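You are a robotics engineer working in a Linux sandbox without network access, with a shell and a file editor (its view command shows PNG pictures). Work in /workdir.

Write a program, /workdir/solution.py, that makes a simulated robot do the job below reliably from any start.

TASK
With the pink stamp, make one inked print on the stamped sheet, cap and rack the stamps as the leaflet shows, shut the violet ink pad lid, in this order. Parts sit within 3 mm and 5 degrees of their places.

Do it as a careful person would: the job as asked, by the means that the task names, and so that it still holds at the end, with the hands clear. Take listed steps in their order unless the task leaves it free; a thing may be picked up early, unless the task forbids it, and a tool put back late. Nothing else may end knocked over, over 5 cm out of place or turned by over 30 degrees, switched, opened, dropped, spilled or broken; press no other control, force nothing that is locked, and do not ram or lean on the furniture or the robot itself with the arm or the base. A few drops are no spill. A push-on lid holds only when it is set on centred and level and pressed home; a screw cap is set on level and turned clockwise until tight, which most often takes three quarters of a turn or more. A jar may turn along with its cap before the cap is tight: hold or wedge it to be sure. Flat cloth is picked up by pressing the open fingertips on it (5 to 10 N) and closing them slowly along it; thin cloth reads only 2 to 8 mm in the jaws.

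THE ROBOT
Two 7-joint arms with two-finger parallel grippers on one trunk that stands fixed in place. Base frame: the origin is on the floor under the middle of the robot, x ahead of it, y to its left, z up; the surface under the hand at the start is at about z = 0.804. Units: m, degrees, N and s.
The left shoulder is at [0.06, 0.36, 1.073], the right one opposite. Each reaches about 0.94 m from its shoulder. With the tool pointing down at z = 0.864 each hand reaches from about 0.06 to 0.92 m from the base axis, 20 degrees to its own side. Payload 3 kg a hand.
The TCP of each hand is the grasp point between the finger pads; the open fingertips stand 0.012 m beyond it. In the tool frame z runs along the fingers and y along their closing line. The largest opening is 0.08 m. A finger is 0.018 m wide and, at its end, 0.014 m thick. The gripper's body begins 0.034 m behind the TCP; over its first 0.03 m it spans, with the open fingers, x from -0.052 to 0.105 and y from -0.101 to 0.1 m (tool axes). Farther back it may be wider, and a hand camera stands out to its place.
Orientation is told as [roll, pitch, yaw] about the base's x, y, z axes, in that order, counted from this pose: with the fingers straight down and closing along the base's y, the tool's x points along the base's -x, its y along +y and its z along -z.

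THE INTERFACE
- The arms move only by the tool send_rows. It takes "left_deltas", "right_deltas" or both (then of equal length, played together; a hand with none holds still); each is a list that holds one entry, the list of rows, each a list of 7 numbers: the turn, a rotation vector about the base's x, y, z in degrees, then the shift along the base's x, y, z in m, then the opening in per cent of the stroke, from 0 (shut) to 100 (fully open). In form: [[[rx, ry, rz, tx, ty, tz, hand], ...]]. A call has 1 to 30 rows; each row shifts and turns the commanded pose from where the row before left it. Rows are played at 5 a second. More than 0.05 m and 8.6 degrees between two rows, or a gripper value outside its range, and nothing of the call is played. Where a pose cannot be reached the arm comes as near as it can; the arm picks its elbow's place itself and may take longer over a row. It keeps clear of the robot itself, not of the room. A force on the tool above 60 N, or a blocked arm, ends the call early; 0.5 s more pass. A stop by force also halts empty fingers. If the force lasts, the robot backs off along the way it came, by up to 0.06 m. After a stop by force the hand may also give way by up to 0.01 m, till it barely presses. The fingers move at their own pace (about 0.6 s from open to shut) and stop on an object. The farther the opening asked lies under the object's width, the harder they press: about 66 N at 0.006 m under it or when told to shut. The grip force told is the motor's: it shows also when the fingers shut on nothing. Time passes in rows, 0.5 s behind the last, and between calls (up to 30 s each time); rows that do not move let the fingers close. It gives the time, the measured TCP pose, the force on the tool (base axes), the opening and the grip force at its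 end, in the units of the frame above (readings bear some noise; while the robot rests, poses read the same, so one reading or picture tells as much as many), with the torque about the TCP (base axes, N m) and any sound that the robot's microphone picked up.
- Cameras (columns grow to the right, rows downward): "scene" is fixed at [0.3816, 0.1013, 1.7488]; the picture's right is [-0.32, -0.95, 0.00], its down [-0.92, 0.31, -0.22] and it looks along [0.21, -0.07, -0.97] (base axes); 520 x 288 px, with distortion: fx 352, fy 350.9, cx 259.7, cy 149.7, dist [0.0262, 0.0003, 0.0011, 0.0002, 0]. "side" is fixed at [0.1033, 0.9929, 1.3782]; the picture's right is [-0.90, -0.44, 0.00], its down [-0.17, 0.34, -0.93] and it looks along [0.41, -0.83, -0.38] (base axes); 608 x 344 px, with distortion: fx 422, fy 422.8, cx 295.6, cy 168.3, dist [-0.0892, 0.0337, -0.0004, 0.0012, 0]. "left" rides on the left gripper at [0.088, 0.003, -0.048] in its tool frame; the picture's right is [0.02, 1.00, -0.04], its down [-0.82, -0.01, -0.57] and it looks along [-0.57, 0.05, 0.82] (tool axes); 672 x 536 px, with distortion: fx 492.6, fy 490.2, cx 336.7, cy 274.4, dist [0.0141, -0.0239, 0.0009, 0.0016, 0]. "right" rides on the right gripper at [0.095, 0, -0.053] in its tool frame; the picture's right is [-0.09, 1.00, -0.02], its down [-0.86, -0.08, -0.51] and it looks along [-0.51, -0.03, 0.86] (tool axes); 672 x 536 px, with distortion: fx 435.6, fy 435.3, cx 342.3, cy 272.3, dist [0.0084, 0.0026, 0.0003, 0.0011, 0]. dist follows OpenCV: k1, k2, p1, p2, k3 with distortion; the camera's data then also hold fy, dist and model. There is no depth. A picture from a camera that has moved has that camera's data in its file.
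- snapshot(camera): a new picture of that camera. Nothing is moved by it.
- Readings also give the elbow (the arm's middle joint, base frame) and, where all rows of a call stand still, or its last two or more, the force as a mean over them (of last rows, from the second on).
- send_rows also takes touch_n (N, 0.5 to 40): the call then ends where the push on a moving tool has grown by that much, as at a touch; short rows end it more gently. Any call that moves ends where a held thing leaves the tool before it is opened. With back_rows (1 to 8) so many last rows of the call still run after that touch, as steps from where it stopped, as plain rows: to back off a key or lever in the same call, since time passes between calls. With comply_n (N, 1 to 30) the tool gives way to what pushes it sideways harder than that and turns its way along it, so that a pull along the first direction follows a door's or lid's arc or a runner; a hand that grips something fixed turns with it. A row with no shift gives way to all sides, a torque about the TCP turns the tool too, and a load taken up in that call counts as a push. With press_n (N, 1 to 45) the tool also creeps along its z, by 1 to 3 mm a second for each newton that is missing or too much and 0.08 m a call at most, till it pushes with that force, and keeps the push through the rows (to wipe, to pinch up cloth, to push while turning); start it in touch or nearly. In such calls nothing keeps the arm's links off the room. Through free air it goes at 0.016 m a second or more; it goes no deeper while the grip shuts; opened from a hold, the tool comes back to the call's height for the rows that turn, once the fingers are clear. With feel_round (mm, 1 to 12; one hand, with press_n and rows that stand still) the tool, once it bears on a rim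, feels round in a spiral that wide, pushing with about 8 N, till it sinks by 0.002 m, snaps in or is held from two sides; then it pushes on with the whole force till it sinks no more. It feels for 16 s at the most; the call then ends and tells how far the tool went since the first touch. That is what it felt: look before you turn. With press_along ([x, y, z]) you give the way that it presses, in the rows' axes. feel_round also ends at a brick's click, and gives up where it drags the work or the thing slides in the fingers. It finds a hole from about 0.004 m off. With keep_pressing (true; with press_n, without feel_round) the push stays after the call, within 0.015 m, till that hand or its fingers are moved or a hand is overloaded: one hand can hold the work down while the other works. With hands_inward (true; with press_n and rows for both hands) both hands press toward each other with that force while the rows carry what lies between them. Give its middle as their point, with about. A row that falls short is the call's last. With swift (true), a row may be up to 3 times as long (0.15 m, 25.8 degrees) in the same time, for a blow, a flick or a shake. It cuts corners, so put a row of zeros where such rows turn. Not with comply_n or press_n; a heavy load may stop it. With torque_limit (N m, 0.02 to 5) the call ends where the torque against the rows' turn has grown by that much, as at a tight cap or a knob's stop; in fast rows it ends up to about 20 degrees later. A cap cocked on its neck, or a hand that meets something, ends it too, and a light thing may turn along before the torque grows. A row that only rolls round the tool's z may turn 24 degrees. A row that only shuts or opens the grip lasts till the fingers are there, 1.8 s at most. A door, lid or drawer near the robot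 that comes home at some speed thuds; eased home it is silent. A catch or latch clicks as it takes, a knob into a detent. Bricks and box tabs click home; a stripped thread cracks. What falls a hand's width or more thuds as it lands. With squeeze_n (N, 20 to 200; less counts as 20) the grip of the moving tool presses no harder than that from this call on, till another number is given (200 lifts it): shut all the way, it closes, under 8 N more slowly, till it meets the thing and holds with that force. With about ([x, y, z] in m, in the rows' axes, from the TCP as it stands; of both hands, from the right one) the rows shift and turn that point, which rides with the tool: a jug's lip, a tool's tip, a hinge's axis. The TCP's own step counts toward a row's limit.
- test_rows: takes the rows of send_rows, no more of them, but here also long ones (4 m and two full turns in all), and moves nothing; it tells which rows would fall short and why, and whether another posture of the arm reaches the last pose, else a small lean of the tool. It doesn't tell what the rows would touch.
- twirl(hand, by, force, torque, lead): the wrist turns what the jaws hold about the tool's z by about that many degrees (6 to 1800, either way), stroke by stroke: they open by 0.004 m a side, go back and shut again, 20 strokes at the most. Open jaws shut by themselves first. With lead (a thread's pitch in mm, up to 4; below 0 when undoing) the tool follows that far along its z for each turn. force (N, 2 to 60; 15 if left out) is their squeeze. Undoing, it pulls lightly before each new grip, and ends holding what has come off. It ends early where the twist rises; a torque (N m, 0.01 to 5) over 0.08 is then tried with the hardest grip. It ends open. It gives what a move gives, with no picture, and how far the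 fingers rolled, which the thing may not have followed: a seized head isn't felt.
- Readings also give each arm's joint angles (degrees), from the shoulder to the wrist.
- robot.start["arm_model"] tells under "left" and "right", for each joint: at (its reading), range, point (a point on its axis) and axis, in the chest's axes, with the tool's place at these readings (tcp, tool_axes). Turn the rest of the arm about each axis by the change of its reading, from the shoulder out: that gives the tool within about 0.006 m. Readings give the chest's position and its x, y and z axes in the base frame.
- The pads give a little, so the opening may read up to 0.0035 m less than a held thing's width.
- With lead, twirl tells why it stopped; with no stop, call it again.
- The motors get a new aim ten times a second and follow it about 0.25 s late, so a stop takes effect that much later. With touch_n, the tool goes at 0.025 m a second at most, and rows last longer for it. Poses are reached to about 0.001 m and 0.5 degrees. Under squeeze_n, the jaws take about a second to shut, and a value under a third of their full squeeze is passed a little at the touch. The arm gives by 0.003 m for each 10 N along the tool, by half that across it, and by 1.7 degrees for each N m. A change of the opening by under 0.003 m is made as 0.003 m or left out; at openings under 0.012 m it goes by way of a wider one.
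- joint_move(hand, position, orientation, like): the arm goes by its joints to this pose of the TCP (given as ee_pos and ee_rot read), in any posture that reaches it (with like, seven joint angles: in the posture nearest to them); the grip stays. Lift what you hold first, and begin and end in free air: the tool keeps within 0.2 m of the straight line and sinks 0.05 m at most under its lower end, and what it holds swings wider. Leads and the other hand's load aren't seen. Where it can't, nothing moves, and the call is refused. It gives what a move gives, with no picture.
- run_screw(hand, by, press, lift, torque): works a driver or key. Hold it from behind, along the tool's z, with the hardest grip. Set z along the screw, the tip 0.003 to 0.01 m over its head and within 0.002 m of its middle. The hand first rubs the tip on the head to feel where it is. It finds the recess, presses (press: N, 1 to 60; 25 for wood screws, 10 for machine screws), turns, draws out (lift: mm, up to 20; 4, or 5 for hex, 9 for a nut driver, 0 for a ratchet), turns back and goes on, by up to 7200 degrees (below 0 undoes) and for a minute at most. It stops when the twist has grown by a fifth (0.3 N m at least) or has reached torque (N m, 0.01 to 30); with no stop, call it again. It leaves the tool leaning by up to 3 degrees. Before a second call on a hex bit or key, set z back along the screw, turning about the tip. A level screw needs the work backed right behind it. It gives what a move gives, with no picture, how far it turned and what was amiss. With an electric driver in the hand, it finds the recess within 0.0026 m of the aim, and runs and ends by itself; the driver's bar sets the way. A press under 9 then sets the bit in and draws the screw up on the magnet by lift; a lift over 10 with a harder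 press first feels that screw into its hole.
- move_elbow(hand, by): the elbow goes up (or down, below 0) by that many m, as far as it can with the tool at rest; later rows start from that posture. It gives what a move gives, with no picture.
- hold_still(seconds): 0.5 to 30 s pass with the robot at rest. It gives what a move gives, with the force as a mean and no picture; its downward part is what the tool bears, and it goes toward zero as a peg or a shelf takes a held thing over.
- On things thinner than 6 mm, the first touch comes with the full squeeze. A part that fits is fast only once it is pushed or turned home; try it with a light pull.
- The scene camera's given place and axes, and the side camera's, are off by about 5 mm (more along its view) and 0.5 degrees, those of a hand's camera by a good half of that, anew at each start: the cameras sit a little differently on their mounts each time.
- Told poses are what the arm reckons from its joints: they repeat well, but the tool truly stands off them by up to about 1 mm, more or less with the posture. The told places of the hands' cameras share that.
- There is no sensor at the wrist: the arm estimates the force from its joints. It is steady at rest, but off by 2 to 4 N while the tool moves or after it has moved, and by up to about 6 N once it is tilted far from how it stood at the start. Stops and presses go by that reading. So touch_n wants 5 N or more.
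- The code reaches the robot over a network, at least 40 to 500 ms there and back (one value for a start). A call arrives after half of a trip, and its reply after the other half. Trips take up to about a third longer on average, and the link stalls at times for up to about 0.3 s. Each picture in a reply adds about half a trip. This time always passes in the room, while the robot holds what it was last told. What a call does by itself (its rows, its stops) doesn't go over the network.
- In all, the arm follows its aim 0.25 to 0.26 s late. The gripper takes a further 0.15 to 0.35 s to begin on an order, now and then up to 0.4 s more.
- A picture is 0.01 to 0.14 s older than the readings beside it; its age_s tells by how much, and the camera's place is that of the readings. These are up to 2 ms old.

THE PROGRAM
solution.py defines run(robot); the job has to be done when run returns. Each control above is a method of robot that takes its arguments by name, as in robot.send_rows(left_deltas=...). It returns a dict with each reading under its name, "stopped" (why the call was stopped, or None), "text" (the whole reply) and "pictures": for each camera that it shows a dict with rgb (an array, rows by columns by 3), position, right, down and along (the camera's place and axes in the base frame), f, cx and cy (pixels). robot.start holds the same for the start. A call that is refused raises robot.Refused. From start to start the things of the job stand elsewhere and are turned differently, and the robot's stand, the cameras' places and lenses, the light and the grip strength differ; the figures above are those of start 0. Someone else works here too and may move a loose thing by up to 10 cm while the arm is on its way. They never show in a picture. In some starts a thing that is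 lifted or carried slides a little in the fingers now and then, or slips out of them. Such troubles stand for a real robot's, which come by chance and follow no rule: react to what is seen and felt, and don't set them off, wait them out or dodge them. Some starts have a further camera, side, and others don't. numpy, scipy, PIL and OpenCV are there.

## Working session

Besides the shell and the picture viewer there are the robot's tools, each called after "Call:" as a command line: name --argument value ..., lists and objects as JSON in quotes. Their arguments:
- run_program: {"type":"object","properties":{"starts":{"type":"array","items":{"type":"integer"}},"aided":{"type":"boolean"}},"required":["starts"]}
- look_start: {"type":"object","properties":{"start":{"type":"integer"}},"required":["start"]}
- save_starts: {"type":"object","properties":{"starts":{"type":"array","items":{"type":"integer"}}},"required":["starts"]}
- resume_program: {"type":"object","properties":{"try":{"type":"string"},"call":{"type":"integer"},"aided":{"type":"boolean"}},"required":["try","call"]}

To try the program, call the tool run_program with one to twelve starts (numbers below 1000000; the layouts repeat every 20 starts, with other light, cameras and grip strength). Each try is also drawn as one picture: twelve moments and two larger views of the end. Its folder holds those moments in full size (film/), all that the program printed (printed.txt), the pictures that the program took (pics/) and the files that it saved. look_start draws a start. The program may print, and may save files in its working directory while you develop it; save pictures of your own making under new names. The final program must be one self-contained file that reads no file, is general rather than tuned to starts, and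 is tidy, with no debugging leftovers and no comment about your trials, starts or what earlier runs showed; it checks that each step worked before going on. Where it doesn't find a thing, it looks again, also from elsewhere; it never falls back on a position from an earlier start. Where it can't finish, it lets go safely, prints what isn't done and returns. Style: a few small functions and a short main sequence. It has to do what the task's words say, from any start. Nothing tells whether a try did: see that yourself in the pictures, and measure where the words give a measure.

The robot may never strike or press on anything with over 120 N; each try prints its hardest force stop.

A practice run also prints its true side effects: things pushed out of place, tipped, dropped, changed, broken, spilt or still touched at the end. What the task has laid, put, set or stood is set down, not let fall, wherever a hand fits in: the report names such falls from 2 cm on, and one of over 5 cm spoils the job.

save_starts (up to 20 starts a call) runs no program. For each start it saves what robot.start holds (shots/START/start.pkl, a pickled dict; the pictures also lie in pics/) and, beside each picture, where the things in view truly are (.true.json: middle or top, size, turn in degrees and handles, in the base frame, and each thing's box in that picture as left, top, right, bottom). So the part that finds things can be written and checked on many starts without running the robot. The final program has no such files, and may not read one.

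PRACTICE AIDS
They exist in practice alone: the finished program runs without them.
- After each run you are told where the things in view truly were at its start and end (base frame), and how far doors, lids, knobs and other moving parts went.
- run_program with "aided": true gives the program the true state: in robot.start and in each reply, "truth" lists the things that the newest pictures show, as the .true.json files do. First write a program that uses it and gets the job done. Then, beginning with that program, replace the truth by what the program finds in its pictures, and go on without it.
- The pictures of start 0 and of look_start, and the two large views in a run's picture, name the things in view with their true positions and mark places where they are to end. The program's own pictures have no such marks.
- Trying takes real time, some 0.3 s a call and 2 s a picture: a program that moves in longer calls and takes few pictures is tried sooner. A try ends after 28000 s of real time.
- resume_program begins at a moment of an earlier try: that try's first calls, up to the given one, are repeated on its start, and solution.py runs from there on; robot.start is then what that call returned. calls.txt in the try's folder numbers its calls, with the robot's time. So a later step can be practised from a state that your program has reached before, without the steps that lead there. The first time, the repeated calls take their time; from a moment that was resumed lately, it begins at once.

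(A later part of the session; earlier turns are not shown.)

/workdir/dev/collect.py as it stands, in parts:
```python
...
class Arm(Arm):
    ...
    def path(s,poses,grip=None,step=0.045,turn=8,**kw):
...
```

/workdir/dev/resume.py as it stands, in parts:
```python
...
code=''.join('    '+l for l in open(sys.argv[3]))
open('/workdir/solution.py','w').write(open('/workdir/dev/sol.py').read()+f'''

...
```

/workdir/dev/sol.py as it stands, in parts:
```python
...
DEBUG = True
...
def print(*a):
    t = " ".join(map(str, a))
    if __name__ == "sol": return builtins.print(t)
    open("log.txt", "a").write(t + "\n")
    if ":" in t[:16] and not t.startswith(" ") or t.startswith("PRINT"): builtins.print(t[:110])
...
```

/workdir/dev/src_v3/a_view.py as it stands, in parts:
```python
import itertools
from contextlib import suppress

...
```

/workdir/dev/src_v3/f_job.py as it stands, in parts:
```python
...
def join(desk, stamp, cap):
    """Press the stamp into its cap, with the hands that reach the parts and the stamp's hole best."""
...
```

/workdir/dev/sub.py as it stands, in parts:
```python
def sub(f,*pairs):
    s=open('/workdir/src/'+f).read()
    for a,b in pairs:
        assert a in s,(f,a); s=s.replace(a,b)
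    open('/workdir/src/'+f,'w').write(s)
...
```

```bash
cd /workdir && cat src/e_hand.py src/z_debug.py dev/sub.py dev/chaos.py
```

```text
# ---------------------------------------------------------------- the hands

TIP = 12.3 * MM                             # fingertips beyond the TCP
FINGER = np.array([(x, y, z) for x in (-12, 12) for y, z in ((-1, -14), (17, -14), (-1, 30), (32, 30))])
GENTLE, FIRM = 30, 200                      # limits of the squeeze for carrying and for pressing home
HARDEST_PUSH = 49
UPRIGHT_REACH, LEANING_REACH = 0.775, 0.82  # from the shoulder, with the tool upright and leaning out
TIPPING_YAW = 65                            # toward a hand's own side, where its wrist can swing widest
POSTURE = [-15, 10, 15, 130, 0, 40, 0]      # joint angles with the elbow up and a little outward


def need(found, what):
    if found is None:
        raise Trouble(f"cannot find {what}")
    return found


def named(part):
    return f"the {part[1]} {part[0].name}"


def wrapped(angle, period=360):
    return (angle + period / 2) % period - period / 2


def level_distance(a, b):
    return np.linalg.norm(a[:2] - b[:2])


def lower_end(shape, pose):
    return pose[0] - pose[1].apply(shape.half * Z)


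class Hand:
    """One arm with its gripper and camera. Poses are (position, rotation from pointing straight down)."""

    def __init__(self, desk, side):
        self.desk, self.side = desk, side
        self.sign = 1 if side == "left" else -1
        self.shoulder = np.array(desk.robot.start["arm_model"][side]["point"][0])
        self.aim, self.opening_asked = self.pose, 0.08
        self.load = self.hold = None            # (shape, colour), and its pose in the hand's axes
        self.mount, self.palette = np.zeros(6), None
        view = View(desk.robot.start["pictures"][side])
        self.eye, self.gaze = self.aim[1].inv().apply([view.pos - self.aim[0], view.axes[:, 2]])

    @property
    def other(self):
        return next(hand for hand in self.desk.hands if hand is not self)

    @property
    def pose(self):
        return np.array(self.desk.reading[self.side + "_ee_pos"]), euler(*self.desk.reading[self.side + "_ee_rot"])

    @property
    def opening(self):
        return self.desk.reading[self.side + "_opening"]

    @property
    def force(self):
        return np.array(self.desk.reading[self.side + "_ft_force"])

    @property
    def load_pose(self):
        place, rot = self.pose
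        return place + rot.apply(self.hold[0]), rot * self.hold[1]

    @property
    def load_end(self):
        return lower_end(self.load[0], self.load_pose)

    @property
    def holds_straight(self):
        return self.hold[1].apply(Z)[2] > 0.9

    def distance(self, place):
        return level_distance(place, self.shoulder)

    def heading(self, place):
        """A yaw halfway between straight ahead and straight away from the shoulder."""
        return np.degrees(np.arctan2(*(place - self.shoulder)[1::-1])) / 2

    def send(self, steps, **options):
        rows = [[*map(float, step), self.opening_asked / 0.0008] for step in steps]
        reply = self.desk.reading = self.desk.robot.send_rows(**{self.side + "_deltas": [rows]}, **options)
        self.desk.heard += "".join(line for line in reply["text"].splitlines() if "heard" in line)
        for step in steps:
            self.aim = self.aim[0] + step[3:], Rot.from_rotvec(step[:3], degrees=True) * self.aim[1]
        if reply["stopped"] or "press_n" in options:
            self.aim = self.pose
        if DEBUG: note(self, reply)
        for hand in self.desk.hands:
            if hand.load and (hand.opening < 6 * MM or hand is self and "left the tool" in str(reply["stopped"])):
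                hand.load = None
                raise Trouble(f"the {hand.side} hand lost what it held")
        if reply["stopped"] and "touch_n" not in options:
            raise Trouble(f"the {self.side} arm was stopped: {reply['stopped']}")
        return reply

    def wait(self, rows=2, **options):
        return self.send(np.zeros((rows, 6)), **options)

    def grip(self, opening, **options):
        self.opening_asked = opening
        return self.wait(1, **options)

    def move(self, *poses, step=0.045, rest=0, **options):
        """Go through the poses along straight lines."""
        steps, (place, rot) = [], self.aim
        for next_place, next_rot in poses:
            whole = np.r_[(next_rot * rot.inv()).as_rotvec(degrees=True), next_place - place]
            count = int(max(np.linalg.norm(whole[:3]) / 8, np.linalg.norm(whole[3:]) / step)) + 1
            steps += [whole / count] * count
            place, rot = next_place, next_rot
        steps += [np.zeros(6)] * rest
        for first in range(0, len(steps), 30):
            reply = self.send(steps[first:first + 30], **options)
            if reply["stopped"]:
                break
        return reply

    def shift(self, by, **options):
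        return self.move((self.aim[0] + by, self.aim[1]), **options)

    def reach(self, *poses, within=MM):
        """Go through the poses and correct till the readings show the last one."""
        place, rot = poses[-1]
        for _ in range(4):
            self.move(*poses, rest=2)
            if np.linalg.norm(place - self.pose[0]) > 3 * MM:
                self.wait(3)
            miss = np.linalg.norm(place - self.pose[0])
            if DEBUG and miss > 3 * MM: print("   short", self.side, place.round(3), (self.pose[0] - place).round(4))
            if miss < within and (rot * self.pose[1].inv()).magnitude() < np.radians(1):
                return
            self.aim, poses = self.pose, poses[-1:]
        if miss > within + 2 * MM:
            raise Trouble(f"the {self.side} hand cannot reach {place.round(3)}")

    def creep(self, mouth, way):
        """Bring the load's end up to a mouth in short steps, each of which corrects the sideways error."""
        for gap in (7, 4, 1.5) + (4, 1.5) * 3:
            self.shift(mouth - gap * MM * way - self.load_end, step=4 * MM, rest=1)
            if DEBUG: print("     creep", ((self.load_end - mouth) * 1e3).round(2))
            if gap < 2 and np.linalg.norm(np.cross(mouth - self.load_end, way)) < 0.3 * MM:
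                break

    def over(self, pose):
        """The pose, raised if need be till fingers and load clear everything on the table."""
        hanging = max(TIP, np.linalg.norm(self.load_end - self.pose[0])) if self.load else TIP
        return np.r_[pose[0][:2], max(pose[0][2], self.desk.top + self.desk.headroom + hanging)], pose[1]

    def park(self, busy=np.zeros(3)):
        """Wait on the hand's own side, clear of the other hand and of where that is going."""
        extra = max(0, self.sign * busy[1] - 0.06, self.sign * self.other.aim[0][1] - 0.06)
        pose = self.desk.inboard(0.35 * self.sign) + extra * (self.sign * Y - 0.35 * X) + 0.11 * Z, euler()
        if level_distance(self.aim[0], pose[0]) > 0.03:
            self.reach(self.over(self.aim), pose, within=0.03)
            self.untwist()

    def untwist(self):
        """Bring back an elbow that has wandered sideways, without moving the tool."""
        if abs(self.desk.reading[self.side + "_joint angles"][2] - POSTURE[2]) > 20:
            if DEBUG: print("   posture", self.side, self.desk.reading[self.side + "_joint angles"], self.desk.reading["time_s"])
            with suppress(self.desk.robot.Refused):
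                self.desk.reading = self.desk.robot.joint_move(hand=self.side, position=self.aim[0].tolist(),
                                                               orientation=[0, 0, 0], like=POSTURE)
                self.aim = self.pose
                if DEBUG: print("   ->", self.desk.reading[self.side + "_joint angles"], self.desk.reading["time_s"]), note(self, self.desk.reading)

    def travel(self, pose, within=MM):
        """Get the other arm out of the way, then go up, across and down to the pose."""
        self.other.park(pose[0])
        self.reach(self.over(self.aim), self.over(pose), pose, within=within)

    def look(self):
        view = View(self.desk.robot.snapshot(camera=self.side)["pictures"][self.side], self.mount, self.palette)
        for side in (1, -1):
            view.hide(placed(self.pose, (FINGER + self.opening / 2 / MM * Y) * [1, side, 1]))
        if DEBUG: record(self, view)
        return view

    def look_at(self, place, distance, pitch=0, yaw=0):
        rot = euler(0, pitch, yaw)
        self.travel((np.r_[place[:2], self.desk.top] - rot.apply(self.eye + distance * self.gaze), rot), 0.02)
        if not self.load and self.opening < 0.07:
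            self.grip(0.08)
        return self.look()

    def fit_load(self, view):
        """Where the load is, as either hand's picture shows it."""
        axes = self.pose[1].as_matrix().T
        for scope in (1, 2.5):
            pose, support = fit([view], self.load[0], self.load_pose, 2 * MM * scope * axes,
                                [axes[0], 2.5 * scope ** 2 * axes[1]])
            if DEBUG: print("       free", np.degrees((pose[1] * self.load_pose[1].inv()).magnitude()).round(1), support.round(2))
            if (pose[1] * self.load_pose[1].inv()).magnitude() < np.radians(4.5):     # too little to tell
                pose = fit([view], self.load[0], (pose[0], self.load_pose[1]), MM * axes)[0]
            if DEBUG: show("load", view, self.load[0], pose, support, self)
            if support > 0.38:
                return pose
        raise Trouble(f"cannot make out what the {self.side} hand holds")

    def gauge(self):
        """Take a picture and measure in it how the load sits in the fingers."""
        view = self.look()
        (place, rot), (centre, turn) = self.pose, self.fit_load(view)
        self.hold = rot.inv().apply(centre - place), rot.inv() * turn
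        return view

    def carrying(self, end, rot):
        """The hand's pose that puts the load's lower end there, and its axis along the rotation's z."""
        if not self.holds_straight:
            raise Trouble(f"the load has turned in the {self.side} hand")
        rot = rot * Rot.align_vectors([Z], [self.hold[1].apply(Z)])[0]
        return end - rot.apply(lower_end(self.load[0], self.hold)), rot

    def release(self):
        """Open the fingers and draw them back off the load."""
        self.load = None
        self.grip(self.opening + 0.02)
        self.shift(self.aim[1].apply(0.035 * Z), step=0.008)


class Desk:
    """The robot and what it has learnt about the table in this run."""

    def __init__(self, robot):
        self.robot, self.reading = robot, robot.start
        self.top, self.headroom = NOMINAL_TOP, 62 * MM      # the latter clears the racked stamps
        self.leaflet = self.stand = self.labels = self.pad = self.blank = None
        self.tries, self.heard = 0, ""          # of the step in hand
        self.sheet_touched = False
        self.bare = np.zeros(3)                 # where a part was last put down
        self.parts = {}                         # (shape, colour): pose when last seen
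        self.hands = [Hand(self, "right"), Hand(self, "left")]

    def inboard(self, y):
        """The place on the table at this y that is well away from both the leaflet and the front edge."""
        place = np.array([0.43, y, self.top])
        if self.leaflet:
            place[0] = np.clip(place[0] - in_front(self.leaflet, place) / self.leaflet[0][0] - 0.28, 0.40, 0.60)
        return place

    def nearest_hand(self, *places):
        return min(self.hands, key=lambda hand: max(map(hand.distance, places)))

    def holder(self, part):
        return next((hand for hand in self.hands if hand.load == part), None)


DEBUG = True
import builtins, pickle
LOG = []
SHOTS = []
META = []
def print(*a):
    t = " ".join(map(str, a))
    if __name__ == "sol": return builtins.print(t)
    open("log.txt", "a").write(t + "\n")
    if ":" in t[:16] and not t.startswith(" ") or t.startswith("PRINT"): builtins.print(t[:110])
def note(hand, r):
    e = [l[:90] for l in r["text"].split("\n") if l and not l.startswith(("left", "right", "chest", "time_s", "stops so far"))]
    if e: print("      t", r["time_s"], hand.side, r[hand.side + "_ee_pos"], r[hand.side + "_opening"], r[hand.side + "_ft_force"], e)
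def record(hand, view):
    d = hand.desk
    META.append(dict(side=hand.side, mount=hand.mount.copy(), palette=hand.palette, top=d.top, leaflet=d.leaflet, stand=d.stand, pad=d.pad, labels=d.labels,
                     read={k: v for k, v in d.reading.items() if k not in ("pictures", "text", "arm_model")}))
    pickle.dump(META, open("meta.pkl", "wb"))
    view.index = len(META) - 1
    print("      look", view.index, hand.side, "t", d.reading["time_s"])
    return view
def show(tag, v, w, p, support, hand=None):
    rel = ""
    if hand:
        q = hand.pose[1].inv()
        rel = "%s %s o%.1f" % ((q.apply(p[0] - hand.pose[0]) * 1e3).round(1), np.degrees(q.apply(p[1].apply(Z))[:2]).round(1), hand.opening * 1e3)
    print("     ", tag, v.index, p[0].round(4), "s %.2f" % support, rel)
    A = v.project(p[0] + p[1].apply(w(v, p)[0])); size = 160
    c = (A.max(0) + A.min(0)) / 2; k = size / 1.4 / (A.max(0) - A.min(0)).max()
    im = cv2.warpAffine(v.rgb[:, :, ::-1].copy(), np.array([[-k, 0, size / 2 + k * c[0]], [0, -k, size / 2 + k * c[1]]]), (size, size))
    im = (255 * (im / 255.) ** .7).astype(np.uint8)
    for q in (c - A) * k + size / 2: cv2.circle(im, (int(q[0] + .5), int(q[1] + .5)), 0, (0, 0, 255), -1)
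    cv2.putText(im, "%s %d %.2f" % (tag[:6], v.index, support), (2, 11), 0, .4, (0, 255, 255))
    SHOTS.append(im)
    ims = SHOTS + [im * 0] * (-len(SHOTS) % 12)
    cv2.imwrite("fits.jpg", np.vstack([np.hstack(ims[i:i + 12]) for i in range(0, len(ims), 12)]))
def sub(f,*pairs):
    s=open('/workdir/src/'+f).read()
    for a,b in pairs:
        assert a in s,(f,a); s=s.replace(a,b)
    open('/workdir/src/'+f,'w').write(s)
def between(f,a,b,new):
    s=open('/workdir/src/'+f).read();i=s.index(a);j=s.index(b,i) if b else len(s)
    open('/workdir/src/'+f,'w').write(s[:i]+new+s[j:])


_send = Hand.send
_chaos = np.random.default_rng()
_state = {"n": 0}
def _chaotic(self, steps, **options):
    if self.load and not options and not self.desk.tries and np.linalg.norm(np.array(steps)[:, 3:], axis=1).sum() > 0.04 and _chaos.random() < CHAOS:
        k = int(_chaos.integers(1, len(steps) + 1))
        _send(self, steps[:k])
        print("DROP:", self.side, self.load[1], self.load[0].name, (self.pose[0] - self.desk.top * Z).round(3))
        for o in (self.opening / 0.0008 + 12, 0):
            self.desk.robot.send_rows(**{self.side + "_deltas": [[[0, 0, 0, 0, 0, 0, o]] * 2]})
        return _send(self, np.zeros((1, 6)))
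    return _send(self, steps, **options)
Hand.send = _chaotic
```

```bash
cd /workdir && sed -n 1,330p src/f_job.py
```

```text
# ---------------------------------------------------------------- looking round

# x, y to the hand's own side, distance, pitch, yaw toward the hand's own side
SURVEY = [(0.66, 0.23, 0.42, 5, 0), (0.64, 0.02, 0.32, 0, 55), (0.67, 0.0, 0.28, -18, -10),
          (0.66, 0.02, 0.32, -10, -65), (0.60, 0.04, 0.42, 14, 0)]
SEARCH = [(0.60, 0.04, 0.38, 14, 0), (0.62, 0.23, 0.38, 10, 10), (0.40, 0.10, 0.36, 22, 0),
          (0.44, 0.42, 0.36, 12, 30), (0.72, 0.10, 0.30, 12, -30)]


def wide_view(hand, x, y, distance, pitch, yaw):
    return hand.look_at(np.array([x, y * hand.sign]), distance, pitch, yaw * hand.sign)


def feel_table(hand, view):
    """The table's height, by touching a bare place with the fingertips."""
    place = find_bare(view, hand.desk, 0.47 * X + 0.05 * hand.sign * Y)
    hand.opening_asked = 0.02
    hand.travel((np.r_[place[:2], NOMINAL_TOP + TIP + 0.03], euler()))
    if not hand.shift(-0.06 * Z, step=2.1 * MM, touch_n=6)["stopped"]:
        raise Trouble("cannot feel the table")
    hand.shift(4 * MM * Z, rest=1)
    hand.shift(-0.03 * Z, step=1.2 * MM, touch_n=6)
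    return hand.pose[0][2] - TIP


def survey(desk):
    """Calibrate both hand cameras and find the table, leaflet, stand, pad and sheet."""
    views, points, tops = [], [], []
    for hand in desk.hands:
        own = [wide_view(hand, *where) for where in SURVEY]
        hand.palette = palette_of(own)
        for view in own:
            view.palette = hand.palette
        desk.top = feel_table(hand, own[-1])
        hand.move(hand.over(hand.aim))
        hand.mount, seen = calibrate(own, desk.top)
        views, points, tops = views + own, points + [seen], tops + [desk.top]
    if DEBUG: print("tops", np.round(tops, 4))
    if np.ptp(tops) > 4 * MM:
        raise Trouble("the hands disagree about the table's height")
    desk.top = np.mean(tops)
    desk.leaflet = leaflet_plane(np.concatenate(points), desk.top)
    desk.stand, desk.labels = search(desk, find_stand, "the stand", views)
    desk.pad = search(desk, find_pad, "the violet pad", views)
    desk.blank = search(desk, find_blank, "the stamped sheet", views)


def search(desk, finder, what, views=()):
    """What the finder makes of the given pictures, or else of new ones from other places."""
    found = finder(views, desk) if views else None
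    places = np.roll(SEARCH, -(desk.tries // 2), 0)
    for where, hand in itertools.product(places, sorted(desk.hands, key=lambda hand: abs(hand.aim[0][1]))):
        if found is None:
            found = finder([wide_view(hand, *where)], desk)
    return need(found, what)


def lean_for(hand, *places):
    """How far the tool has to lean outward to reach all these places."""
    return np.clip((max(map(hand.distance, places)) - UPRIGHT_REACH) / 0.0032, 0, 14)


def close_view(hand, place, distance=0.19, turn=0):
    return hand.look_at(place, distance, -lean_for(hand, place), hand.heading(place) + turn)


def examine(hand, part, place):
    """Look for a tumbled part from two sides. Returns its pose, or None, and one of the pictures."""
    views = [close_view(hand, place, 0.22, turn) for turn in RANDOM.uniform(-15, 15) + np.array([25, -25])]
    for pair in (views, views[::-1]):
        if poses := find_tumbled(pair, hand.desk, *part, place, 0.06):
            return poses[0], pair[0]
    return None, views[0]


def locate(desk, part):
    """The pose of a loose part: as last seen, or else as found by looking round."""
    def finder(views, desk):
        for other in itertools.product((STAMP, CAP), COLOURS):
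            if not desk.tries and other != part and other not in desk.parts and not desk.holder(other):
                if pose := find_standing(views[0], desk, *other):
                    desk.parts[other] = pose
        pose = find_standing(views[0], desk, *part)
        for place, _ in find_tumbled(views, desk, *part)[:2] if desk.tries and not pose else []:
            pose = pose or examine(desk.nearest_hand(place), part, place)[0]
        return pose

    if part not in desk.parts:
        desk.parts[part] = search(desk, finder, named(part))
    return desk.parts[part]


# ---------------------------------------------------------------- picking up and putting down

def inspect(hand, part):
    """Look closely at a standing part. Returns the picture; raises Trouble if the part is not as last seen."""
    before = locate(hand.desk, part)
    view = close_view(hand, before[0])
    del hand.desk.parts[part]
    pose = need(find_standing(view, hand.desk, *part, before[0], 0.15), f"{named(part)} where it was")
    hand.desk.parts[part] = pose
    if level_distance(pose[0], before[0]) > 0.015 or pose[1].apply(Z) @ before[1].apply(Z) < 0:
        raise Trouble(f"{named(part)} lies differently now")
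    return view


def drag_clear(hand, shape, pose):
    """Press the shut fingers on a hemmed-in part and draw it toward the open table."""
    thickest = placed(pose, -5 * Z) if is_fallen(pose) and shape is not CAP else pose[0]
    hand.move(hand.over(hand.aim), step=0.015)
    hand.opening_asked = 0
    hand.travel((thickest + (shape.depth(pose[1]) + TIP + 0.03) * Z, euler(0, -lean_for(hand, thickest))))
    hand.shift(-0.038 * Z, step=2 * MM, touch_n=6)
    if hand.pose[0][2] - TIP < thickest[2] + shape.depth(pose[1]) + 4 * MM:
        hand.shift(0.035 * unit((hand.desk.inboard(0) - 0.05 * X - thickest) * [1, 1, 0]), step=2.5 * MM, press_n=6)


def close_on(hand, part, grasp, opening=0.038):
    """Come down on a part, making sure on the way that it is still there, and lift it."""
    desk, shape = hand.desk, part[0]
    pose = desk.parts.pop(part)
    hand.opening_asked = opening
    hand.travel((grasp[0] + 0.045 * Z, grasp[1]))
    hand.move((grasp[0] + 0.02 * Z, grasp[1]), step=5 * MM, rest=1, touch_n=9)
    view = hand.look()
    now, support = fit([view], shape, pose, np.diag([2, 2, 0.3]) * MM)
    if DEBUG: show("near", view, shape, now, support)
    if support < (0.5 if is_tidy(desk, shape, pose) else 0.36):
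        raise Trouble(f"{named(part)} is no longer under the hand")
    place = grasp[0] + (now[0] - pose[0]) * [1, 1, 0]
    hand.move((place + 0.015 * Z, grasp[1]), (place, grasp[1]), step=3 * MM, rest=1, touch_n=9)
    if np.linalg.norm(hand.pose[0] - place) > 3 * MM:
        drag_clear(hand, shape, now)
        raise Trouble("the fingers met something on their way down")
    hand.grip(0, squeeze_n=GENTLE)
    hand.load = part
    hand.hold = hand.pose[1].inv().apply(now[0] - hand.pose[0]) * [1, 0, 1], hand.pose[1].inv() * now[1]
    hand.move(hand.over(hand.aim), step=0.015, rest=1)


def pick(hand, part, *destinations):
    """Take a standing stamp by its knob or a cap by its wall, leaning enough to reach the destinations."""
    desk, shape = hand.desk, part[0]
    view = inspect(hand, part)
    place = desk.parts[part][0]
    lean = lean_for(hand, place, *destinations)
    turn = min(range(-60, 61, 15), key=lambda t: crowding(view, desk, place, hand.heading(place) + t) + abs(t) / 700)
    rot = euler(0, -lean, hand.heading(place) + turn)
    if shape is CAP:
        grasp = np.r_[place[:2], desk.top + (6 + 0.12 * lean) * MM] + rot.apply(8 * MM * Z)
    else:
        grasp = np.r_[place[:2], desk.top + 2 * shape.half - MM] + rot.apply(MM * Z)
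    if DEBUG: print("pick", hand.side, part[1], shape.name, place.round(4), rot.as_euler("xyz", degrees=True).round())
    close_on(hand, part, (grasp, rot))
    hand.gauge()


def put_down(hand, rot=None):
    """Set the load on a bare place that both hands reach: on its end, or with the hand turned as given."""
    desk, part = hand.desk, hand.load
    near = desk.inboard(0) - 0.04 * X
    desk.bare = find_bare(hand.look_at(near, 0.17, 10), desk, near)
    if rot is None:
        with suppress(Trouble):
            hand.gauge()
        axis = hand.hold[1].apply(Z)
        rot = euler() if is_fallen(hand.hold) else Rot.align_vectors([Z], [axis * np.sign(axis[2])])[0]
    turned = rot * hand.hold[1]
    middle = desk.bare + part[0].depth(turned) * Z
    hand.travel((middle + 0.016 * Z - rot.apply(hand.hold[0]), rot))
    hand.shift(-0.0155 * Z, step=1.5 * MM, touch_n=7)
    hand.release()
    desk.parts[part] = middle, turned


def bearing(pose):
    """The hand's yaw at which the top of a fallen part points toward the hand's camera."""
    return np.degrees(np.arctan2(*-pose[1].apply(Z)[1::-1]))


def grasp_at(desk, point, lean, yaw):
    """The hand's pose round a point of a tumbled part, with the fingertips clear of the ground."""
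    place = point + euler(0, lean, yaw).apply(5 * MM * Z)
    place[2] = max(place[2], ground(desk, finger_marks(point, yaw))[..., 2].max() + TIP + (1.5 - lean / 15) * MM)
    return place, euler(0, lean, yaw)


def carry_clear(hand, part, view):
    """Take a tumbled part from above, across its knob, body or ends, and lay it on a bare place."""
    desk, shape = hand.desk, part[0]
    pose, options = desk.parts[part], []
    for liking, share, turn in ((0.3, 0.8, 0), (0.15, -0.3, 0), (0, 0, 90)):
        point = placed(pose, share * shape.levels[-1] * Z)
        yaw = hand.heading(point) + wrapped(bearing(pose) + turn - hand.heading(point), 180)
        grasp = grasp_at(desk, point, 0, yaw)
        cost = crowding(view, desk, point, yaw) + (grasp[0] - point)[2] / 0.01 - liking
        options.append((cost + RANDOM.uniform(0, 0.05 * desk.tries), grasp, yaw, 0.046 if turn else 0.038))
    _, grasp, yaw, opening = min(options, key=lambda option: option[0])
    if DEBUG: print("carry_clear", hand.side, named(part), pose[0].round(4), pose[1].apply(Z).round(2), [round(float(o[0]), 2) for o in options], round(yaw))
    if lean_for(hand, grasp[0]) > 6 or hits_leaflet(desk, grasp[0], yaw):
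        drag_clear(hand, shape, pose)
        return
    close_on(hand, part, grasp, opening)
    outward = wrapped(hand.sign * (yaw - bearing(pose)) + TIPPING_YAW)
    put_down(hand, euler(yaw=hand.sign * np.clip(outward, -120, TIPPING_YAW)) if is_fallen(pose) else None)


def tip_up(hand, part, yaw):
    """Take a part at a slant and set it down turned by a quarter, with its near side up."""
    shape, pose = part[0], hand.desk.parts[part]
    point = placed(pose, min(0, 13 - shape.levels[-1]) * Z)
    if DEBUG: print("tip_up", hand.side, named(part), pose[0].round(4), pose[1].apply(Z).round(2), round(yaw))
    close_on(hand, part, grasp_at(hand.desk, point, -35, yaw))
    put_down(hand, euler(0, 52, hand.sign * 75))


def stand_up(hand, part):
    """Set a tumbled part on its end on the table."""
    desk = hand.desk
    for _ in range(6):
        before = desk.parts.pop(part)[0]
        pose, view = examine(hand, part, before)
        desk.parts[part] = need(pose, f"{named(part)} where it was")
        if is_tidy(desk, part[0], pose):
            return
        yaw = bearing(pose) if is_fallen(pose) else hand.sign * TIPPING_YAW
        if level_distance(pose[0], desk.bare) < 0.02 and -45 < hand.sign * yaw - TIPPING_YAW < 20:
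            tip_up(hand, part, yaw)
        else:
            carry_clear(hand, part, view)
    raise Trouble(f"{named(part)} does not stay on its end")


def bring_in_reach(hand, part):
    """See to it that a loose part stands on its end where this hand can take it."""
    pose = locate(hand.desk, part)
    if not is_tidy(hand.desk, part[0], pose):
        helper = min(hand.desk.hands, key=lambda h: lean_for(h, pose[0]) // 6 + h.distance(pose[0]) + 0.2 * bool(h.load))
        if helper.load:
            put_down(helper)
        stand_up(helper, part)
    elif hand.distance(pose[0]) > max(LEANING_REACH - 0.015, hand.other.distance(pose[0])):
        if hand.other.load:
            put_down(hand.other)
        pick(hand.other, part)
        put_down(hand.other)


def fetch(hand, part, *destinations):
    """Get the part into this hand, from wherever it is."""
    if hand.load == part and hand.holds_straight:
        return
    if hand.other.load == part:
        put_down(hand.other)
    if hand.load:
        put_down(hand)
    bring_in_reach(hand, part)
    pick(hand, part, *[place for place in destinations if hand.distance(place) < LEANING_REACH + 0.01])


# ---------------------------------------------------------------- the print

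def dab(hand, place, force):
    """Press the held stamp flat on a surface, in one stroke."""
    rot = euler(yaw=hand.heading(place))
    hand.travel(hand.carrying(place + 0.01 * Z, rot))
    hand.gauge()
    hand.move(hand.carrying(place + 4 * MM * Z, rot), step=3 * MM, rest=2)
    unloaded = hand.force[2]
    for depth in (6.5, 1.2, 1.2, 1.2, 1.2, 1.2, 1.2):
        if hand.force[2] - unloaded < force:
            hand.shift(-depth * MM * Z, step=0.8 * MM, rest=2)
            if DEBUG: print("   dab", (hand.force[2] - unloaded).round(1), ((hand.load_end - place) * 1e3).round(1))
    pressed = hand.force[2] - unloaded
    hand.shift(0.02 * Z, step=4 * MM)
    if pressed < force / 2:
        raise Trouble("the stamp did not meet the surface")


def hover(hand, place):
    """Hold the load over a place and take a picture of both."""
    hand.travel(hand.over(hand.carrying(place, euler(yaw=hand.heading(place)))))
    return hand.gauge()


def ink_share(view, place):
    """The share of a stamp-sized patch of paper that is darker than the paper round it."""
    light = tint_at(view, level_grid(place[:2] - 0.013, place[:2] + 0.013, 0.4 * MM, place[2]))[0][..., 0]
    return np.mean(light < cv2.morphologyEx(light, cv2.MORPH_CLOSE, np.ones((13, 13))) - 0.15)


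def shows_print(hand):
    place = hand.desk.blank
    hand.travel(hand.over((place, euler(yaw=hand.heading(place)))), 0.01)
    share = ink_share(hand.look(), place)
    if DEBUG: print("PRINT", share.round(3))
    return share > 0.02


def ink_stamp(hand):
    desk = hand.desk
    view = hover(hand, placed(desk.pad, -30 * Y))
    pad, support = fit([view], PAD, desk.pad, np.diag([2, 2, 0.5]) * MM, [2 * Z])
    if DEBUG: show("pad", view, PAD, pad, support)
    if support < 0.35:
        desk.pad = search(desk, find_pad, "the violet pad")
        raise Trouble("the pad was not where it had been")
    dab(hand, placed(pad, -30 * Y + Z), 12)


def make_print(desk):
    hand = desk.nearest_hand(desk.pad[0], desk.blank)
    if desk.sheet_touched and shows_print(hand):
        return
    if not hand.load:
        bring_in_reach(hand.other, (CAP, "pink"))
    fetch(hand, (STAMP, "pink"), desk.pad[0], desk.blank, hole_for(desk, "pink"))
    ink_stamp(hand)
    for _ in range(3):
        patch = level_grid(desk.blank[:2] - 0.018, desk.blank[:2] + 0.018, MM, desk.top)
        if paper_and_ink([hover(hand, desk.blank)], patch)[0].mean() > 0.97:
            break
        desk.blank = search(desk, find_blank, "the stamped sheet", [hand.look_at(desk.blank, 0.3)])
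    desk.sheet_touched = True
    dab(hand, desk.blank, min(12 + 4 * desk.tries, 20))     # a harder press turns a tilted stamp flat
    if not shows_print(hand):
        raise Trouble("the stamp left no print")
```

```bash
cd /workdir && sed -n 331,650p src/f_job.py
```

```text
# ---------------------------------------------------------------- capping and racking

def hole_for(desk, colour):
    return placed(desk.stand, HOLES[desk.labels.index(colour)])


def lower_into(hand, mouth, find_mouth):
    """Lower the load into an upward mouth, lining the two up in the same pictures."""
    rot, bias = euler(yaw=hand.heading(mouth)), np.zeros(3)
    mouth = find_mouth(hover(hand, mouth))
    for _ in range(5):
        for height in (9, 7):
            hand.reach(hand.carrying(mouth + height * MM * Z - bias, rot), within=1.5 * MM)
            mouth = find_mouth(hand.gauge())
        hand.creep(mouth - bias, -Z)
        hand.shift(-0.015 * Z, step=MM, touch_n=6)
        if DEBUG: print("   lowered", ((hand.load_end + bias - mouth) * 1e3).round(2))
        if (hand.load_end + bias - mouth)[2] < -3 * MM:
            return
        view = hand.gauge()                     # resting on the rim: both are at one height, which fixes the depth
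        mouth, sight = find_mouth(view), hand.load_end - view.pos
        bias = sight * (mouth - hand.load_end)[2] / sight[2]
        if DEBUG: print("   on rim", (bias * 1e3).round(2), ((hand.load_end + bias - mouth) * 1e3).round(2))
        hand.shift(6 * MM * Z)
    raise Trouble("the stamp keeps catching on the rim")


def press_home(hand, way, sound):
    """Press harder and harder in this direction till the catch is heard, then ease off."""
    holders = [holder for holder in hand.desk.hands if holder.load]
    for holder in holders:
        holder.wait(squeeze_n=FIRM)
    for _ in range(22):
        if sound not in hand.desk.heard and -hand.force @ way < HARDEST_PUSH:
            hand.shift(2 * MM * way, step=1.1 * MM, rest=1)
            if DEBUG: print("     push", hand.force, hand.pose[0], hand.other.pose[0], hand.other.opening)
    for _ in range(6):
        if -hand.force @ way > 8:
            hand.shift(0.3 * MM * (hand.force @ way) * way, step=3 * MM, rest=2)
            if DEBUG: print("     ease", hand.force)
    for holder in holders:
        holder.wait(squeeze_n=GENTLE)
    return sound in hand.desk.heard


def misalignment(stamp_hand, cap_hand):
    """From the die to the cap's mouth; each camera measures across its own line of sight."""
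    views = stamp_hand.gauge(), cap_hand.gauge()
    gaps = np.array([lower_end(CAP, cap_hand.fit_load(views[0])) - stamp_hand.load_end,
                     cap_hand.load_end - lower_end(STAMP, stamp_hand.fit_load(views[1]))])
    across = [unit(np.cross(Y, cap_hand.load_end - view.pos)) for view in views]
    return np.linalg.solve([*across, Y], [across[0] @ gaps[0], across[1] @ gaps[1], gaps[:, 1].mean()])


def face_each_other(hand, twist, place):
    """Turn the hand level so that its load points at the other hand, with its end at this place."""
    side = hand.sign * Y
    level = euler(-90 * hand.sign)
    pose = hand.carrying(place, euler(pitch=twist) * level)
    hand.reach((pose[0] + 0.12 * side, euler(-30 * hand.sign)), (pose[0] + 0.08 * side, level),
               (pose[0] + 0.05 * side, pose[1]), pose)


def turn_down(hand):
    """Draw a level hand back to its own side and point it down again."""
    if hand.aim[1].apply(Z)[2] < 0.5:
        place = hand.aim[0] + 0.07 * hand.sign * Y
        hand.reach((place, hand.aim[1]), (place + 0.04 * hand.sign * Y, euler(-70 * hand.sign)),
                   (place + 0.08 * hand.sign * Y, euler()), within=0.02)


def cap_in_the_air(stamp_hand, cap_hand):
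    """Press the stamp into the cap that the other hand holds."""
    desk = stamp_hand.desk
    meeting, toward = desk.inboard(-0.03) + 0.16 * Z, cap_hand.sign * Y
    stamp_hand.park()
    face_each_other(cap_hand, 90, meeting)
    face_each_other(stamp_hand, 0, meeting - 0.019 * toward)
    for _ in range(8):
        gap = misalignment(stamp_hand, cap_hand)
        if DEBUG: print("   gap", (gap * 1e3).round(2))
        apart = cap_hand.load_end - stamp_hand.load_end - gap
        stamp_hand.creep(stamp_hand.load_end + gap, toward)
        stamp_hand.shift(0.017 * toward, step=MM, touch_n=7)
        depth = (stamp_hand.load_end + apart - cap_hand.load_end) @ toward
        if DEBUG: print("   pushed", round(depth * 1e3, 1), desk.reading[cap_hand.side + "_ft_force"])
        if (depth > 2.5 * MM or "snap" in desk.heard) and press_home(stamp_hand, toward, "snap"):
            return
        stamp_hand.shift((-0.018 - depth) * toward, step=0.005, rest=2)
    raise Trouble("the cap does not click on")


def cap_on_the_table(hand, cap):
    """Press the stamp into a cap that lies with its mouth up."""
    def find_mouth(view):
        pose = need(find_standing(view, hand.desk, *cap, place, 0.02), f"{named(cap)} where it was")
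        return pose[0] + (CAP.half + 0.4 * MM) * Z

    inspect(hand, cap)
    place = hand.desk.parts.pop(cap)[0]
    lower_into(hand, place, find_mouth)
    if not press_home(hand, -Z, "snap"):
        raise Trouble("the cap does not click on")


def join(desk, stamp, cap):
    """Press the stamp into its cap, with the hands that reach the parts and the stamp's hole best."""
    def mouth_up():
        return not desk.holder(cap) and locate(desk, cap)[1].apply(Z)[2] < -0.7

    hole = hole_for(desk, stamp[1])
    hand = desk.holder(stamp) or desk.holder(cap) and desk.holder(cap).other or min(desk.hands, key=lambda hand: max(
        hand.distance(hole), hand.distance(locate(desk, stamp)[0]), hand.other.distance(locate(desk, cap)[0])))
    if not desk.holder(cap):
        bring_in_reach(hand if mouth_up() else hand.other, cap)
    fetch(hand, stamp, hole)
    if mouth_up():
        cap_on_the_table(hand, cap)
    else:
        fetch(hand.other, cap)
        fetch(hand, stamp, hole)
        cap_in_the_air(hand, hand.other)


def cap_stamp(desk, colour):
    stamp, cap = (STAMP, colour), (CAP, colour)
    if "snap" not in desk.heard:
        join(desk, stamp, cap)
    if hand := desk.holder(stamp):
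        hand.load, hand.hold = (CAPPED, colour), (placed(hand.hold, -1.3 * Z), hand.hold[1])
    if desk.holder(cap):
        desk.holder(cap).release()


def track_stand(desk, view):
    pose, support = fit([view], STAND, desk.stand, np.diag([2, 2, 1]) * MM, [1.5 * Z])
    if DEBUG: show("stand", view, STAND, pose, support)
    if support < 0.35:
        desk.stand, desk.labels = search(desk, find_stand, "the stand")
        raise Trouble("the stand was not where it had been")
    desk.stand = pose


def is_racked(hand, colour):
    """Look whether the capped stamp stands upright in its hole."""
    desk, hole = hand.desk, hole_for(hand.desk, colour)
    view = close_view(hand, hole, 0.17)
    track_stand(desk, view)
    seat = hole_for(desk, colour) + (CAPPED.half - 8.4 * MM) * Z
    pose, support = fit([view], CAPPED, (seat, euler()), np.diag([1, 1, 0.5]) * MM, [2 * X, 2 * Y])
    if DEBUG: show("racked %s %.1f" % (((pose[0] - seat) * 1e3).round(1), np.degrees(pose[1].magnitude())), view, CAPPED, pose, support)
    return support > 0.45 and level_distance(pose[0], seat) < 2.5 * MM and pose[1].magnitude() < np.radians(5)


def rack_stamp(desk, colour):
    def find_mouth(view):
        track_stand(desk, view)
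        return hole_for(desk, colour)

    part, hole = (CAPPED, colour), hole_for(desk, colour)
    hand = desk.holder(part)
    if not hand and is_racked(desk.nearest_hand(hole), colour):
        return
    if hand and (hand.distance(hole) - UPRIGHT_REACH) / 0.0032 > 4 + np.degrees(hand.hold[1].apply(Z)[0]):
        put_down(hand)
    hand = desk.holder(part) or desk.nearest_hand(hole)
    fetch(hand, part, hole)
    lower_into(hand, hole, find_mouth)
    hand.release()
    if not is_racked(hand, colour):
        raise Trouble(f"the {colour} stamp does not stand in its hole")


# ---------------------------------------------------------------- the lid

def felt_is_covered(view, desk):
    """Whether the lid's pale top shows where the dark felt lies."""
    tint = tint_at(view, placed(desk.pad, circle(9, 4 * Z - 26 * Y)[0])[None])[0]
    if DEBUG: print("   felt", np.percentile(tint[0], [10, 90], 0).round(2).tolist())
    return np.mean((tint[..., 0] > -1.1) & (tint[..., 2] > -0.4)) > 0.7


def watch_lid(hand, before):
    """Look at the pad from two sides; returns how far its lid stands open now."""
    desk, (hinge, rot) = hand.desk, hand.desk.pad
    yaw = (rot * euler(yaw=90)).as_euler("xyz", degrees=True)[2]
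    views = [hand.look_at(hinge, 0.23, -5, 0.6 * yaw + turn) for turn in (-30, 30)]
    covered = all(felt_is_covered(view, desk) for view in views)
    angles = np.arange(0, 25, 10) if covered else np.arange(25, np.clip(before + 30, 100, 180), 10)
    lid, support = best_fit(views, LID, [(hinge, rot * euler(180 - angle)) for angle in angles],
                            rot.apply(np.diag([3, 7, 0.3]) * MM), [2 * Z, rot.apply(4 * X)])
    if DEBUG: show("lid", views[0], LID, lid, support), show("lid", views[1], LID, lid, support)
    if support < (0.4 if covered else 0.55):
        desk.pad = search(desk, find_pad, "the violet pad", views)
        raise Trouble("the pad was not where it had been")
    yaw, _, raised = (lid[1] * euler(-90)).as_euler("ZYX", degrees=True)
    desk.pad = lid[0], euler(yaw=yaw)
    return 90 - raised


def on_lid(desk, angle, point, lean, corner):
    """The hand's pose that puts a corner of its fingertips on a point of the lid (both in mm)."""
    rot = desk.pad[1] * euler(lean) * euler(yaw=90)
    return placed((desk.pad[0], desk.pad[1] * euler(180 - angle)), point) - rot.apply([corner * MM, 0, -TIP]), rot


def lift_lid(hand, angle):
    """Pinch the lid's side wall and swing it up as far as the hand can turn along with it."""
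    offset = min(192 - angle, 66)               # from the lid's turn to the hand's lean
    last = 180 - offset - (26 if offset < 45 else 36)
    depth = 3 + 4 * np.sin(np.radians(2 * offset))

    def pinching(angle, height=-depth):
        return on_lid(hand.desk, angle, [43.7, 45, height], 180 - angle - offset, 8)

    hand.opening_asked = 0.016
    hand.travel(pinching(angle, 9))
    hand.move(pinching(angle), step=2.5 * MM, touch_n=8)
    hand.grip(0, squeeze_n=GENTLE)
    hand.move(*map(pinching, np.linspace(angle, last, 14)), touch_n=15)
    hand.grip(0.016)
    hand.move(pinching(last, 9), step=0.006)


def tip_lid(hand, angle):
    """Bear lightly on the upright lid's edge, which pins the pad, and lead it over while easing off."""
    def on_edge(angle, radius):
        return on_lid(hand.desk, angle, [0, radius, -4], 0, -2)

    hand.opening_asked = 0
    hand.travel(on_edge(angle, 65))
    hand.move(on_edge(angle, 56), step=0.7 * MM, touch_n=5)
    edge = np.clip((hand.pose[0] - on_edge(angle, 0)[0])[2] / MM / np.sin(np.radians(angle)), 57.5, 61)
    if DEBUG: print("   edge", edge.round(1))
    hand.move(*(on_edge(a, edge - np.interp(a, (68, 84), (0, 1.8))) for a in np.linspace(angle, 60, 12)),
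              step=2.5 * MM, touch_n=20)
    hand.shift(0.02 * Z, step=0.01)


def press_lid(hand, angle):
    """Push the sloping lid down with shut fingertips, and press it till it clicks."""
    arc = [on_lid(hand.desk, a, [0, max(48, 57 - a / 4), -4.5], 0, -7) for a in np.linspace(angle + 15, 12, 18)]
    hand.opening_asked = 0
    hand.travel(arc[0])
    hand.move(*arc, touch_n=20)
    if DEBUG: print("   arc end", (hand.pose[0][2] - TIP - hand.desk.top).round(4), hand.force)
    hand.shift(-0.015 * Z, step=1.5 * MM, touch_n=8)
    if DEBUG: print("   lid touch", (hand.pose[0][2] - TIP - hand.desk.top).round(4))
    if 2.5 * MM < hand.pose[0][2] - TIP - hand.desk.top - HINGE_HEIGHT < 15 * MM:
        press_home(hand, -Z, "click")
    hand.shift(0.04 * Z, step=0.01)


def shut_lid(desk):
    hand, angle = desk.nearest_hand(desk.pad[0]), 180
    desk.headroom = 82 * MM                     # clears the raised lid
    for _ in range(8):
        angle = watch_lid(hand, angle)
        if DEBUG: print("lid", round(angle, 1), desk.pad[0].round(4))
        if angle < 15 and "click" in desk.heard:
            return
        (lift_lid if angle > 100 else tip_lid if angle > 68 else press_lid)(hand, angle)
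    raise Trouble("the lid does not shut")


# ---------------------------------------------------------------- the job

def get_ready(desk):
    """Bring both hands to rest, pointing down and clear of the things on the table."""
    for hand in sorted(desk.hands, key=lambda hand: bool(hand.load)):
        if desk.tries:
            hand.wait(4)
            hand.aim = hand.pose
        turn_down(hand)
        hand.move(hand.over(hand.aim), step=0.015)


def clear_hands(desk):
    for hand in desk.hands:
        if hand.load:
            put_down(hand)
    for hand in desk.hands:
        hand.park()


def attempt(desk, step, *arguments):
    """Do a step, anew when something goes wrong, with empty hands if that recurs. Returns whether it got done."""
    desk.heard, troubles = "", []
    for desk.tries in range(15):
        try:
            get_ready(desk)
            if desk.tries > 1 and troubles[-1] == troubles[-2]:
                clear_hands(desk)
            step(desk, *arguments)
            return True
        except (Trouble, desk.robot.Refused) as trouble:
            troubles.append(f"{step.__name__}: {trouble}")
            print(troubles[-1])
    return False


def run(robot):
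    desk = Desk(robot)
    steps = [(survey,), (make_print,)]
    steps += [(step, colour) for colour in COLOURS for step in (cap_stamp, rack_stamp)]
    steps += [(shut_lid,)] + [(rack_stamp, colour) for colour in COLOURS]      # a last look at the stand
    while steps and attempt(desk, *steps[0]):
        steps.pop(0)
    attempt(desk, clear_hands)
    for step, *arguments in steps:
        print("not done:", step.__name__, *arguments)
```

```bash
cd /workdir && python - <<'E'
import sys; sys.path[:0]=['dev']
from sub import *
sub('f_job.py',("    for _ in range(22):\n        if sound","    for _ in range(32):\n        if sound"),
 ("    for _ in range(6):\n        if -hand.force @ way > 8","    for _ in range(8):\n        if -hand.force @ way > 8"),
 ("""    if support < 0.35:
        desk.stand, desk.labels""","""    if support < 0.27:
        desk.stand, desk.labels"""))
E
ls; ls runs 2>/dev/null | tail -20; cat dev/rr.py dev/margins.py; ls start0/pics
```

```text
dev
pics
runs
shots
solution.py
src
start0
tab.py
v
028_start139
028_start141
029_start139
030_start139
031_start139
032_start139
033_start139
034_start139
035_start129
035_start130
035_start131
035_start132
035_start133
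035_start134
037_start129
037_start132
037_start135
037_start136
037_start137
037_start138
import sys,glob,time;sys.path[:0]=['/workdir/dev']
from ds import *
def RV(m,like=None):
    k=like or m;v=View(load(m['file']),k['mount'],k['palette']);r=m['read'];s=m['side']
    for side in (1,-1): v.hide(placed((np.array(r[s+'_ee_pos']),euler(*r[s+'_ee_rot'])),(FINGER+r[s+'_opening']/2/MM*Y)*[1,side,1]))
    return v
def RD(m):
    k=D()
    for a in ('top','leaflet','stand','pad','labels'): setattr(k,a,m[a])
    return k
def crop(v,p,rad,size=380,gamma=.7,text=''):
    c=v.project(np.array(p,float));k=size/2/rad
    im=cv2.warpAffine(v.rgb[:,:,::-1].copy(),np.array([[-k,0,size/2+k*c[0]],[0,-k,size/2+k*c[1]]]),(size,size),flags=cv2.INTER_CUBIC)
    im=(255*(im/255.)**gamma).astype(np.uint8);cv2.putText(im,text,(3,13),0,.42,(0,255,255));return im
if __name__=='__main__':
    ims=[]
    for a in sys.argv[2:]:
        if not a.isdigit(): M=run_pics(glob.glob('/workdir/runs/'+a)[0]);continue
        im=cv2.imread(M[int(a)]['file'])[::-1,::-1];im=(255*(im/255.)**.7).astype(np.uint8)
        im=cv2.resize(im,None,fx=float(sys.argv[1]),fy=float(sys.argv[1]),interpolation=cv2.INTER_AREA);cv2.putText(im,a,(3,13),0,.5,(0,255,255));ims.append(im)
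    h=max(i.shape[0] for i in ims);w=max(i.shape[1] for i in ims)
    sheet([np.pad(i,((0,h-i.shape[0]),(0,w-i.shape[1]),(0,0))) for i in ims],min(len(ims),max(1,1500//w)))
import glob,re,sys,collections,numpy as np
S=collections.defaultdict(list)
for g in sys.argv[1:]:
  for r in sorted(glob.glob('/workdir/runs/'+g+'*/log.txt')):
    for l in open(r):
        w=l.split();k=r.split('/')[-2]
        if m:=re.search(r' s (\d\.\d+)',l): S[w[0]].append((float(m[1]),k))
        elif w[0]=='stand' and len(w)==3: S['find_stand'].append((float(w[2]),k))
        elif w[0]=='pad' and len(w)==4: S['find_pad'].append((float(w[1]),k))
        elif w[0]=='calibrated': S['ontable'].append((float(w[-2]),k))
        elif w[0]=='gape': S['-gape'].append((-float(w[1]),k))
        elif w[0]=='PRINT': S['print'].append((float(w[1]),k))
        elif w[0]=='blank': S['prints'].append((float(l.split(']')[0].split()[-1]),k))
        elif w[0]=='sides': a=[float(x) for x in re.findall(r'\((.*?)\)',l)];S['sides'].append((round(abs(a[0]-a[1]),2),k))
        elif w[0]=='pushed': S['pushed'].append((float(w[1]),k))
for k,v in S.items():
    v.sort();print(k,len(v),'med',v[len(v)//2][0],[(a,b[-3:]) for a,b in v[:7]])
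000_left.json
000_left.png
000_right.json
000_right.png
000_scene.json
000_scene.png
000_side.json
000_side.png
```

View /workdir/start0/pics/000_right.png

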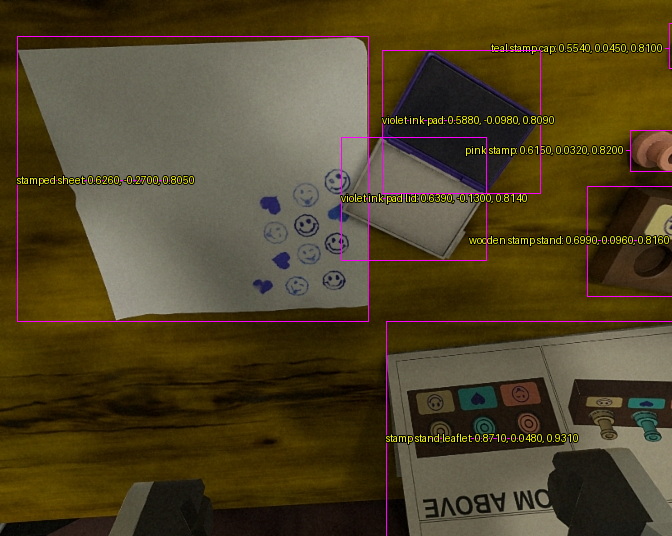

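```bash
cd /workdir && cat > dev/build.py <<'E'
import glob,sys,re
final='--final' in sys.argv; args=[a for a in sys.argv[1:] if a!='--final']
s=''.join(open(f).read() for f in sorted(glob.glob('/workdir/src/*.py')) if not(final and 'debug' in f))
if final: s=re.sub(r'(?m)^ *if DEBUG\b.*\n','',s).rstrip()+'\n'; assert 'DEBUG' not in s
compile(s,'s','exec')
open(args[0] if args else '/workdir/dev/sol.py','w').write(s)
E
python - <<'E'
import sys; sys.path[:0]=['dev']
from sub import *
sub('a_view.py',('import itertools\n','''"""Print with the pink stamp, cap and rack the three stamps, and shut the violet ink pad.

The table is found by touch, everything else by fitting wire models to the hand cameras' pictures.
Each stamp gets the cap of its own colour and, as the leaflet shows, the hole behind its own label.
Each step is checked by sight, force or sound, and done anew where it did not work.
"""
import itertools
'''))
sub('f_job.py',("except (Trouble, desk.robot.Refused) as trouble:","except (Trouble, desk.robot.Refused, ValueError, cv2.error) as trouble:"))
E
python dev/build.py --final dev/final.py && wc -l dev/final.py && awk 'length>120{print FILENAME":"FNR": "length": "$0}' dev/final.py
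cat > dev/lint.py <<'E'
import ast,sys,builtins,collections
src=open(sys.argv[1]).read();t=ast.parse(src)
loads=collections.Counter(n.id for n in ast.walk(t) if isinstance(n,ast.Name) and isinstance(n.ctx,ast.Load))
attrs=collections.Counter(n.attr for n in ast.walk(t) if isinstance(n,ast.Attribute) and isinstance(n.ctx,ast.Load))
top=set()
for n in t.body:
    if isinstance(n,(ast.FunctionDef,ast.ClassDef)): top.add(n.name)
    elif isinstance(n,ast.Assign): top|={x.id for tg in n.targets for x in ast.walk(tg) if isinstance(x,ast.Name)}
    elif isinstance(n,(ast.Import,ast.ImportFrom)): top|={(a.asname or a.name) for a in n.names}
print('unused top',[n for n in top if not loads[n]])
for c in [n for n in t.body if isinstance(n,ast.ClassDef)]:
    print('unused methods',c.name,[f.name for f in c.body if isinstance(f,ast.FunctionDef) and not attrs[f.name] and not f.name.startswith('__')])
print('unused attrs',{n.attr for n in ast.walk(t) if isinstance(n,ast.Attribute) and isinstance(n.ctx,ast.Store) and not attrs[n.attr]})
fs=[n for n in t.body if isinstance(n,ast.FunctionDef)]+[f for c in t.body if isinstance(c,ast.ClassDef) for f in c.body if isinstance(f,ast.FunctionDef)]
for f in fs:
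    st={n.id for n in ast.walk(f) if isinstance(n,ast.Name) and not isinstance(n.ctx,ast.Load)}|{a.arg for a in ast.walk(f) if isinstance(a,ast.arg)}|{g.name for g in ast.walk(f) if isinstance(g,ast.FunctionDef) and g is not f}|{h.name for h in ast.walk(f) if isinstance(h,ast.ExceptHandler)}
    ld={n.id for n in ast.walk(f) if isinstance(n,ast.Name) and isinstance(n.ctx,ast.Load)}
    un=[x for x in st-ld if x not in('_','self')];ud=[x for x in ld-st-top if not hasattr(builtins,x)]
    sh=st&top
    if un or ud or sh: print(f.name,'unused',un,'undefined',ud,'shadows',sh)
print(len(fs),'functions; longest',sorted((f.end_lineno-f.lineno+1,f.name) for f in fs)[-5:])
E
python dev/lint.py dev/final.py
```

```text
1448 dev/final.py
dev/final.py:1063: 121:         helper = min(hand.desk.hands, key=lambda h: lean_for(h, pose[0]) // 6 + h.distance(pose[0]) + 0.2 * bool(h.load))
unused top ['run']
unused methods Trouble []
unused methods View []
unused methods Flat []
unused methods Turned []
unused methods Hand []
unused methods Desk []
unused attrs {'radius'}
__call__ unused ['view', 'pose'] undefined [] shadows set()
send unused [] undefined [] shadows {'line'}
149 functions; longest [(17, 'rack_stamp'), (19, 'survey'), (20, 'close_on'), (22, 'calibrate'), (25, 'fit')]
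```

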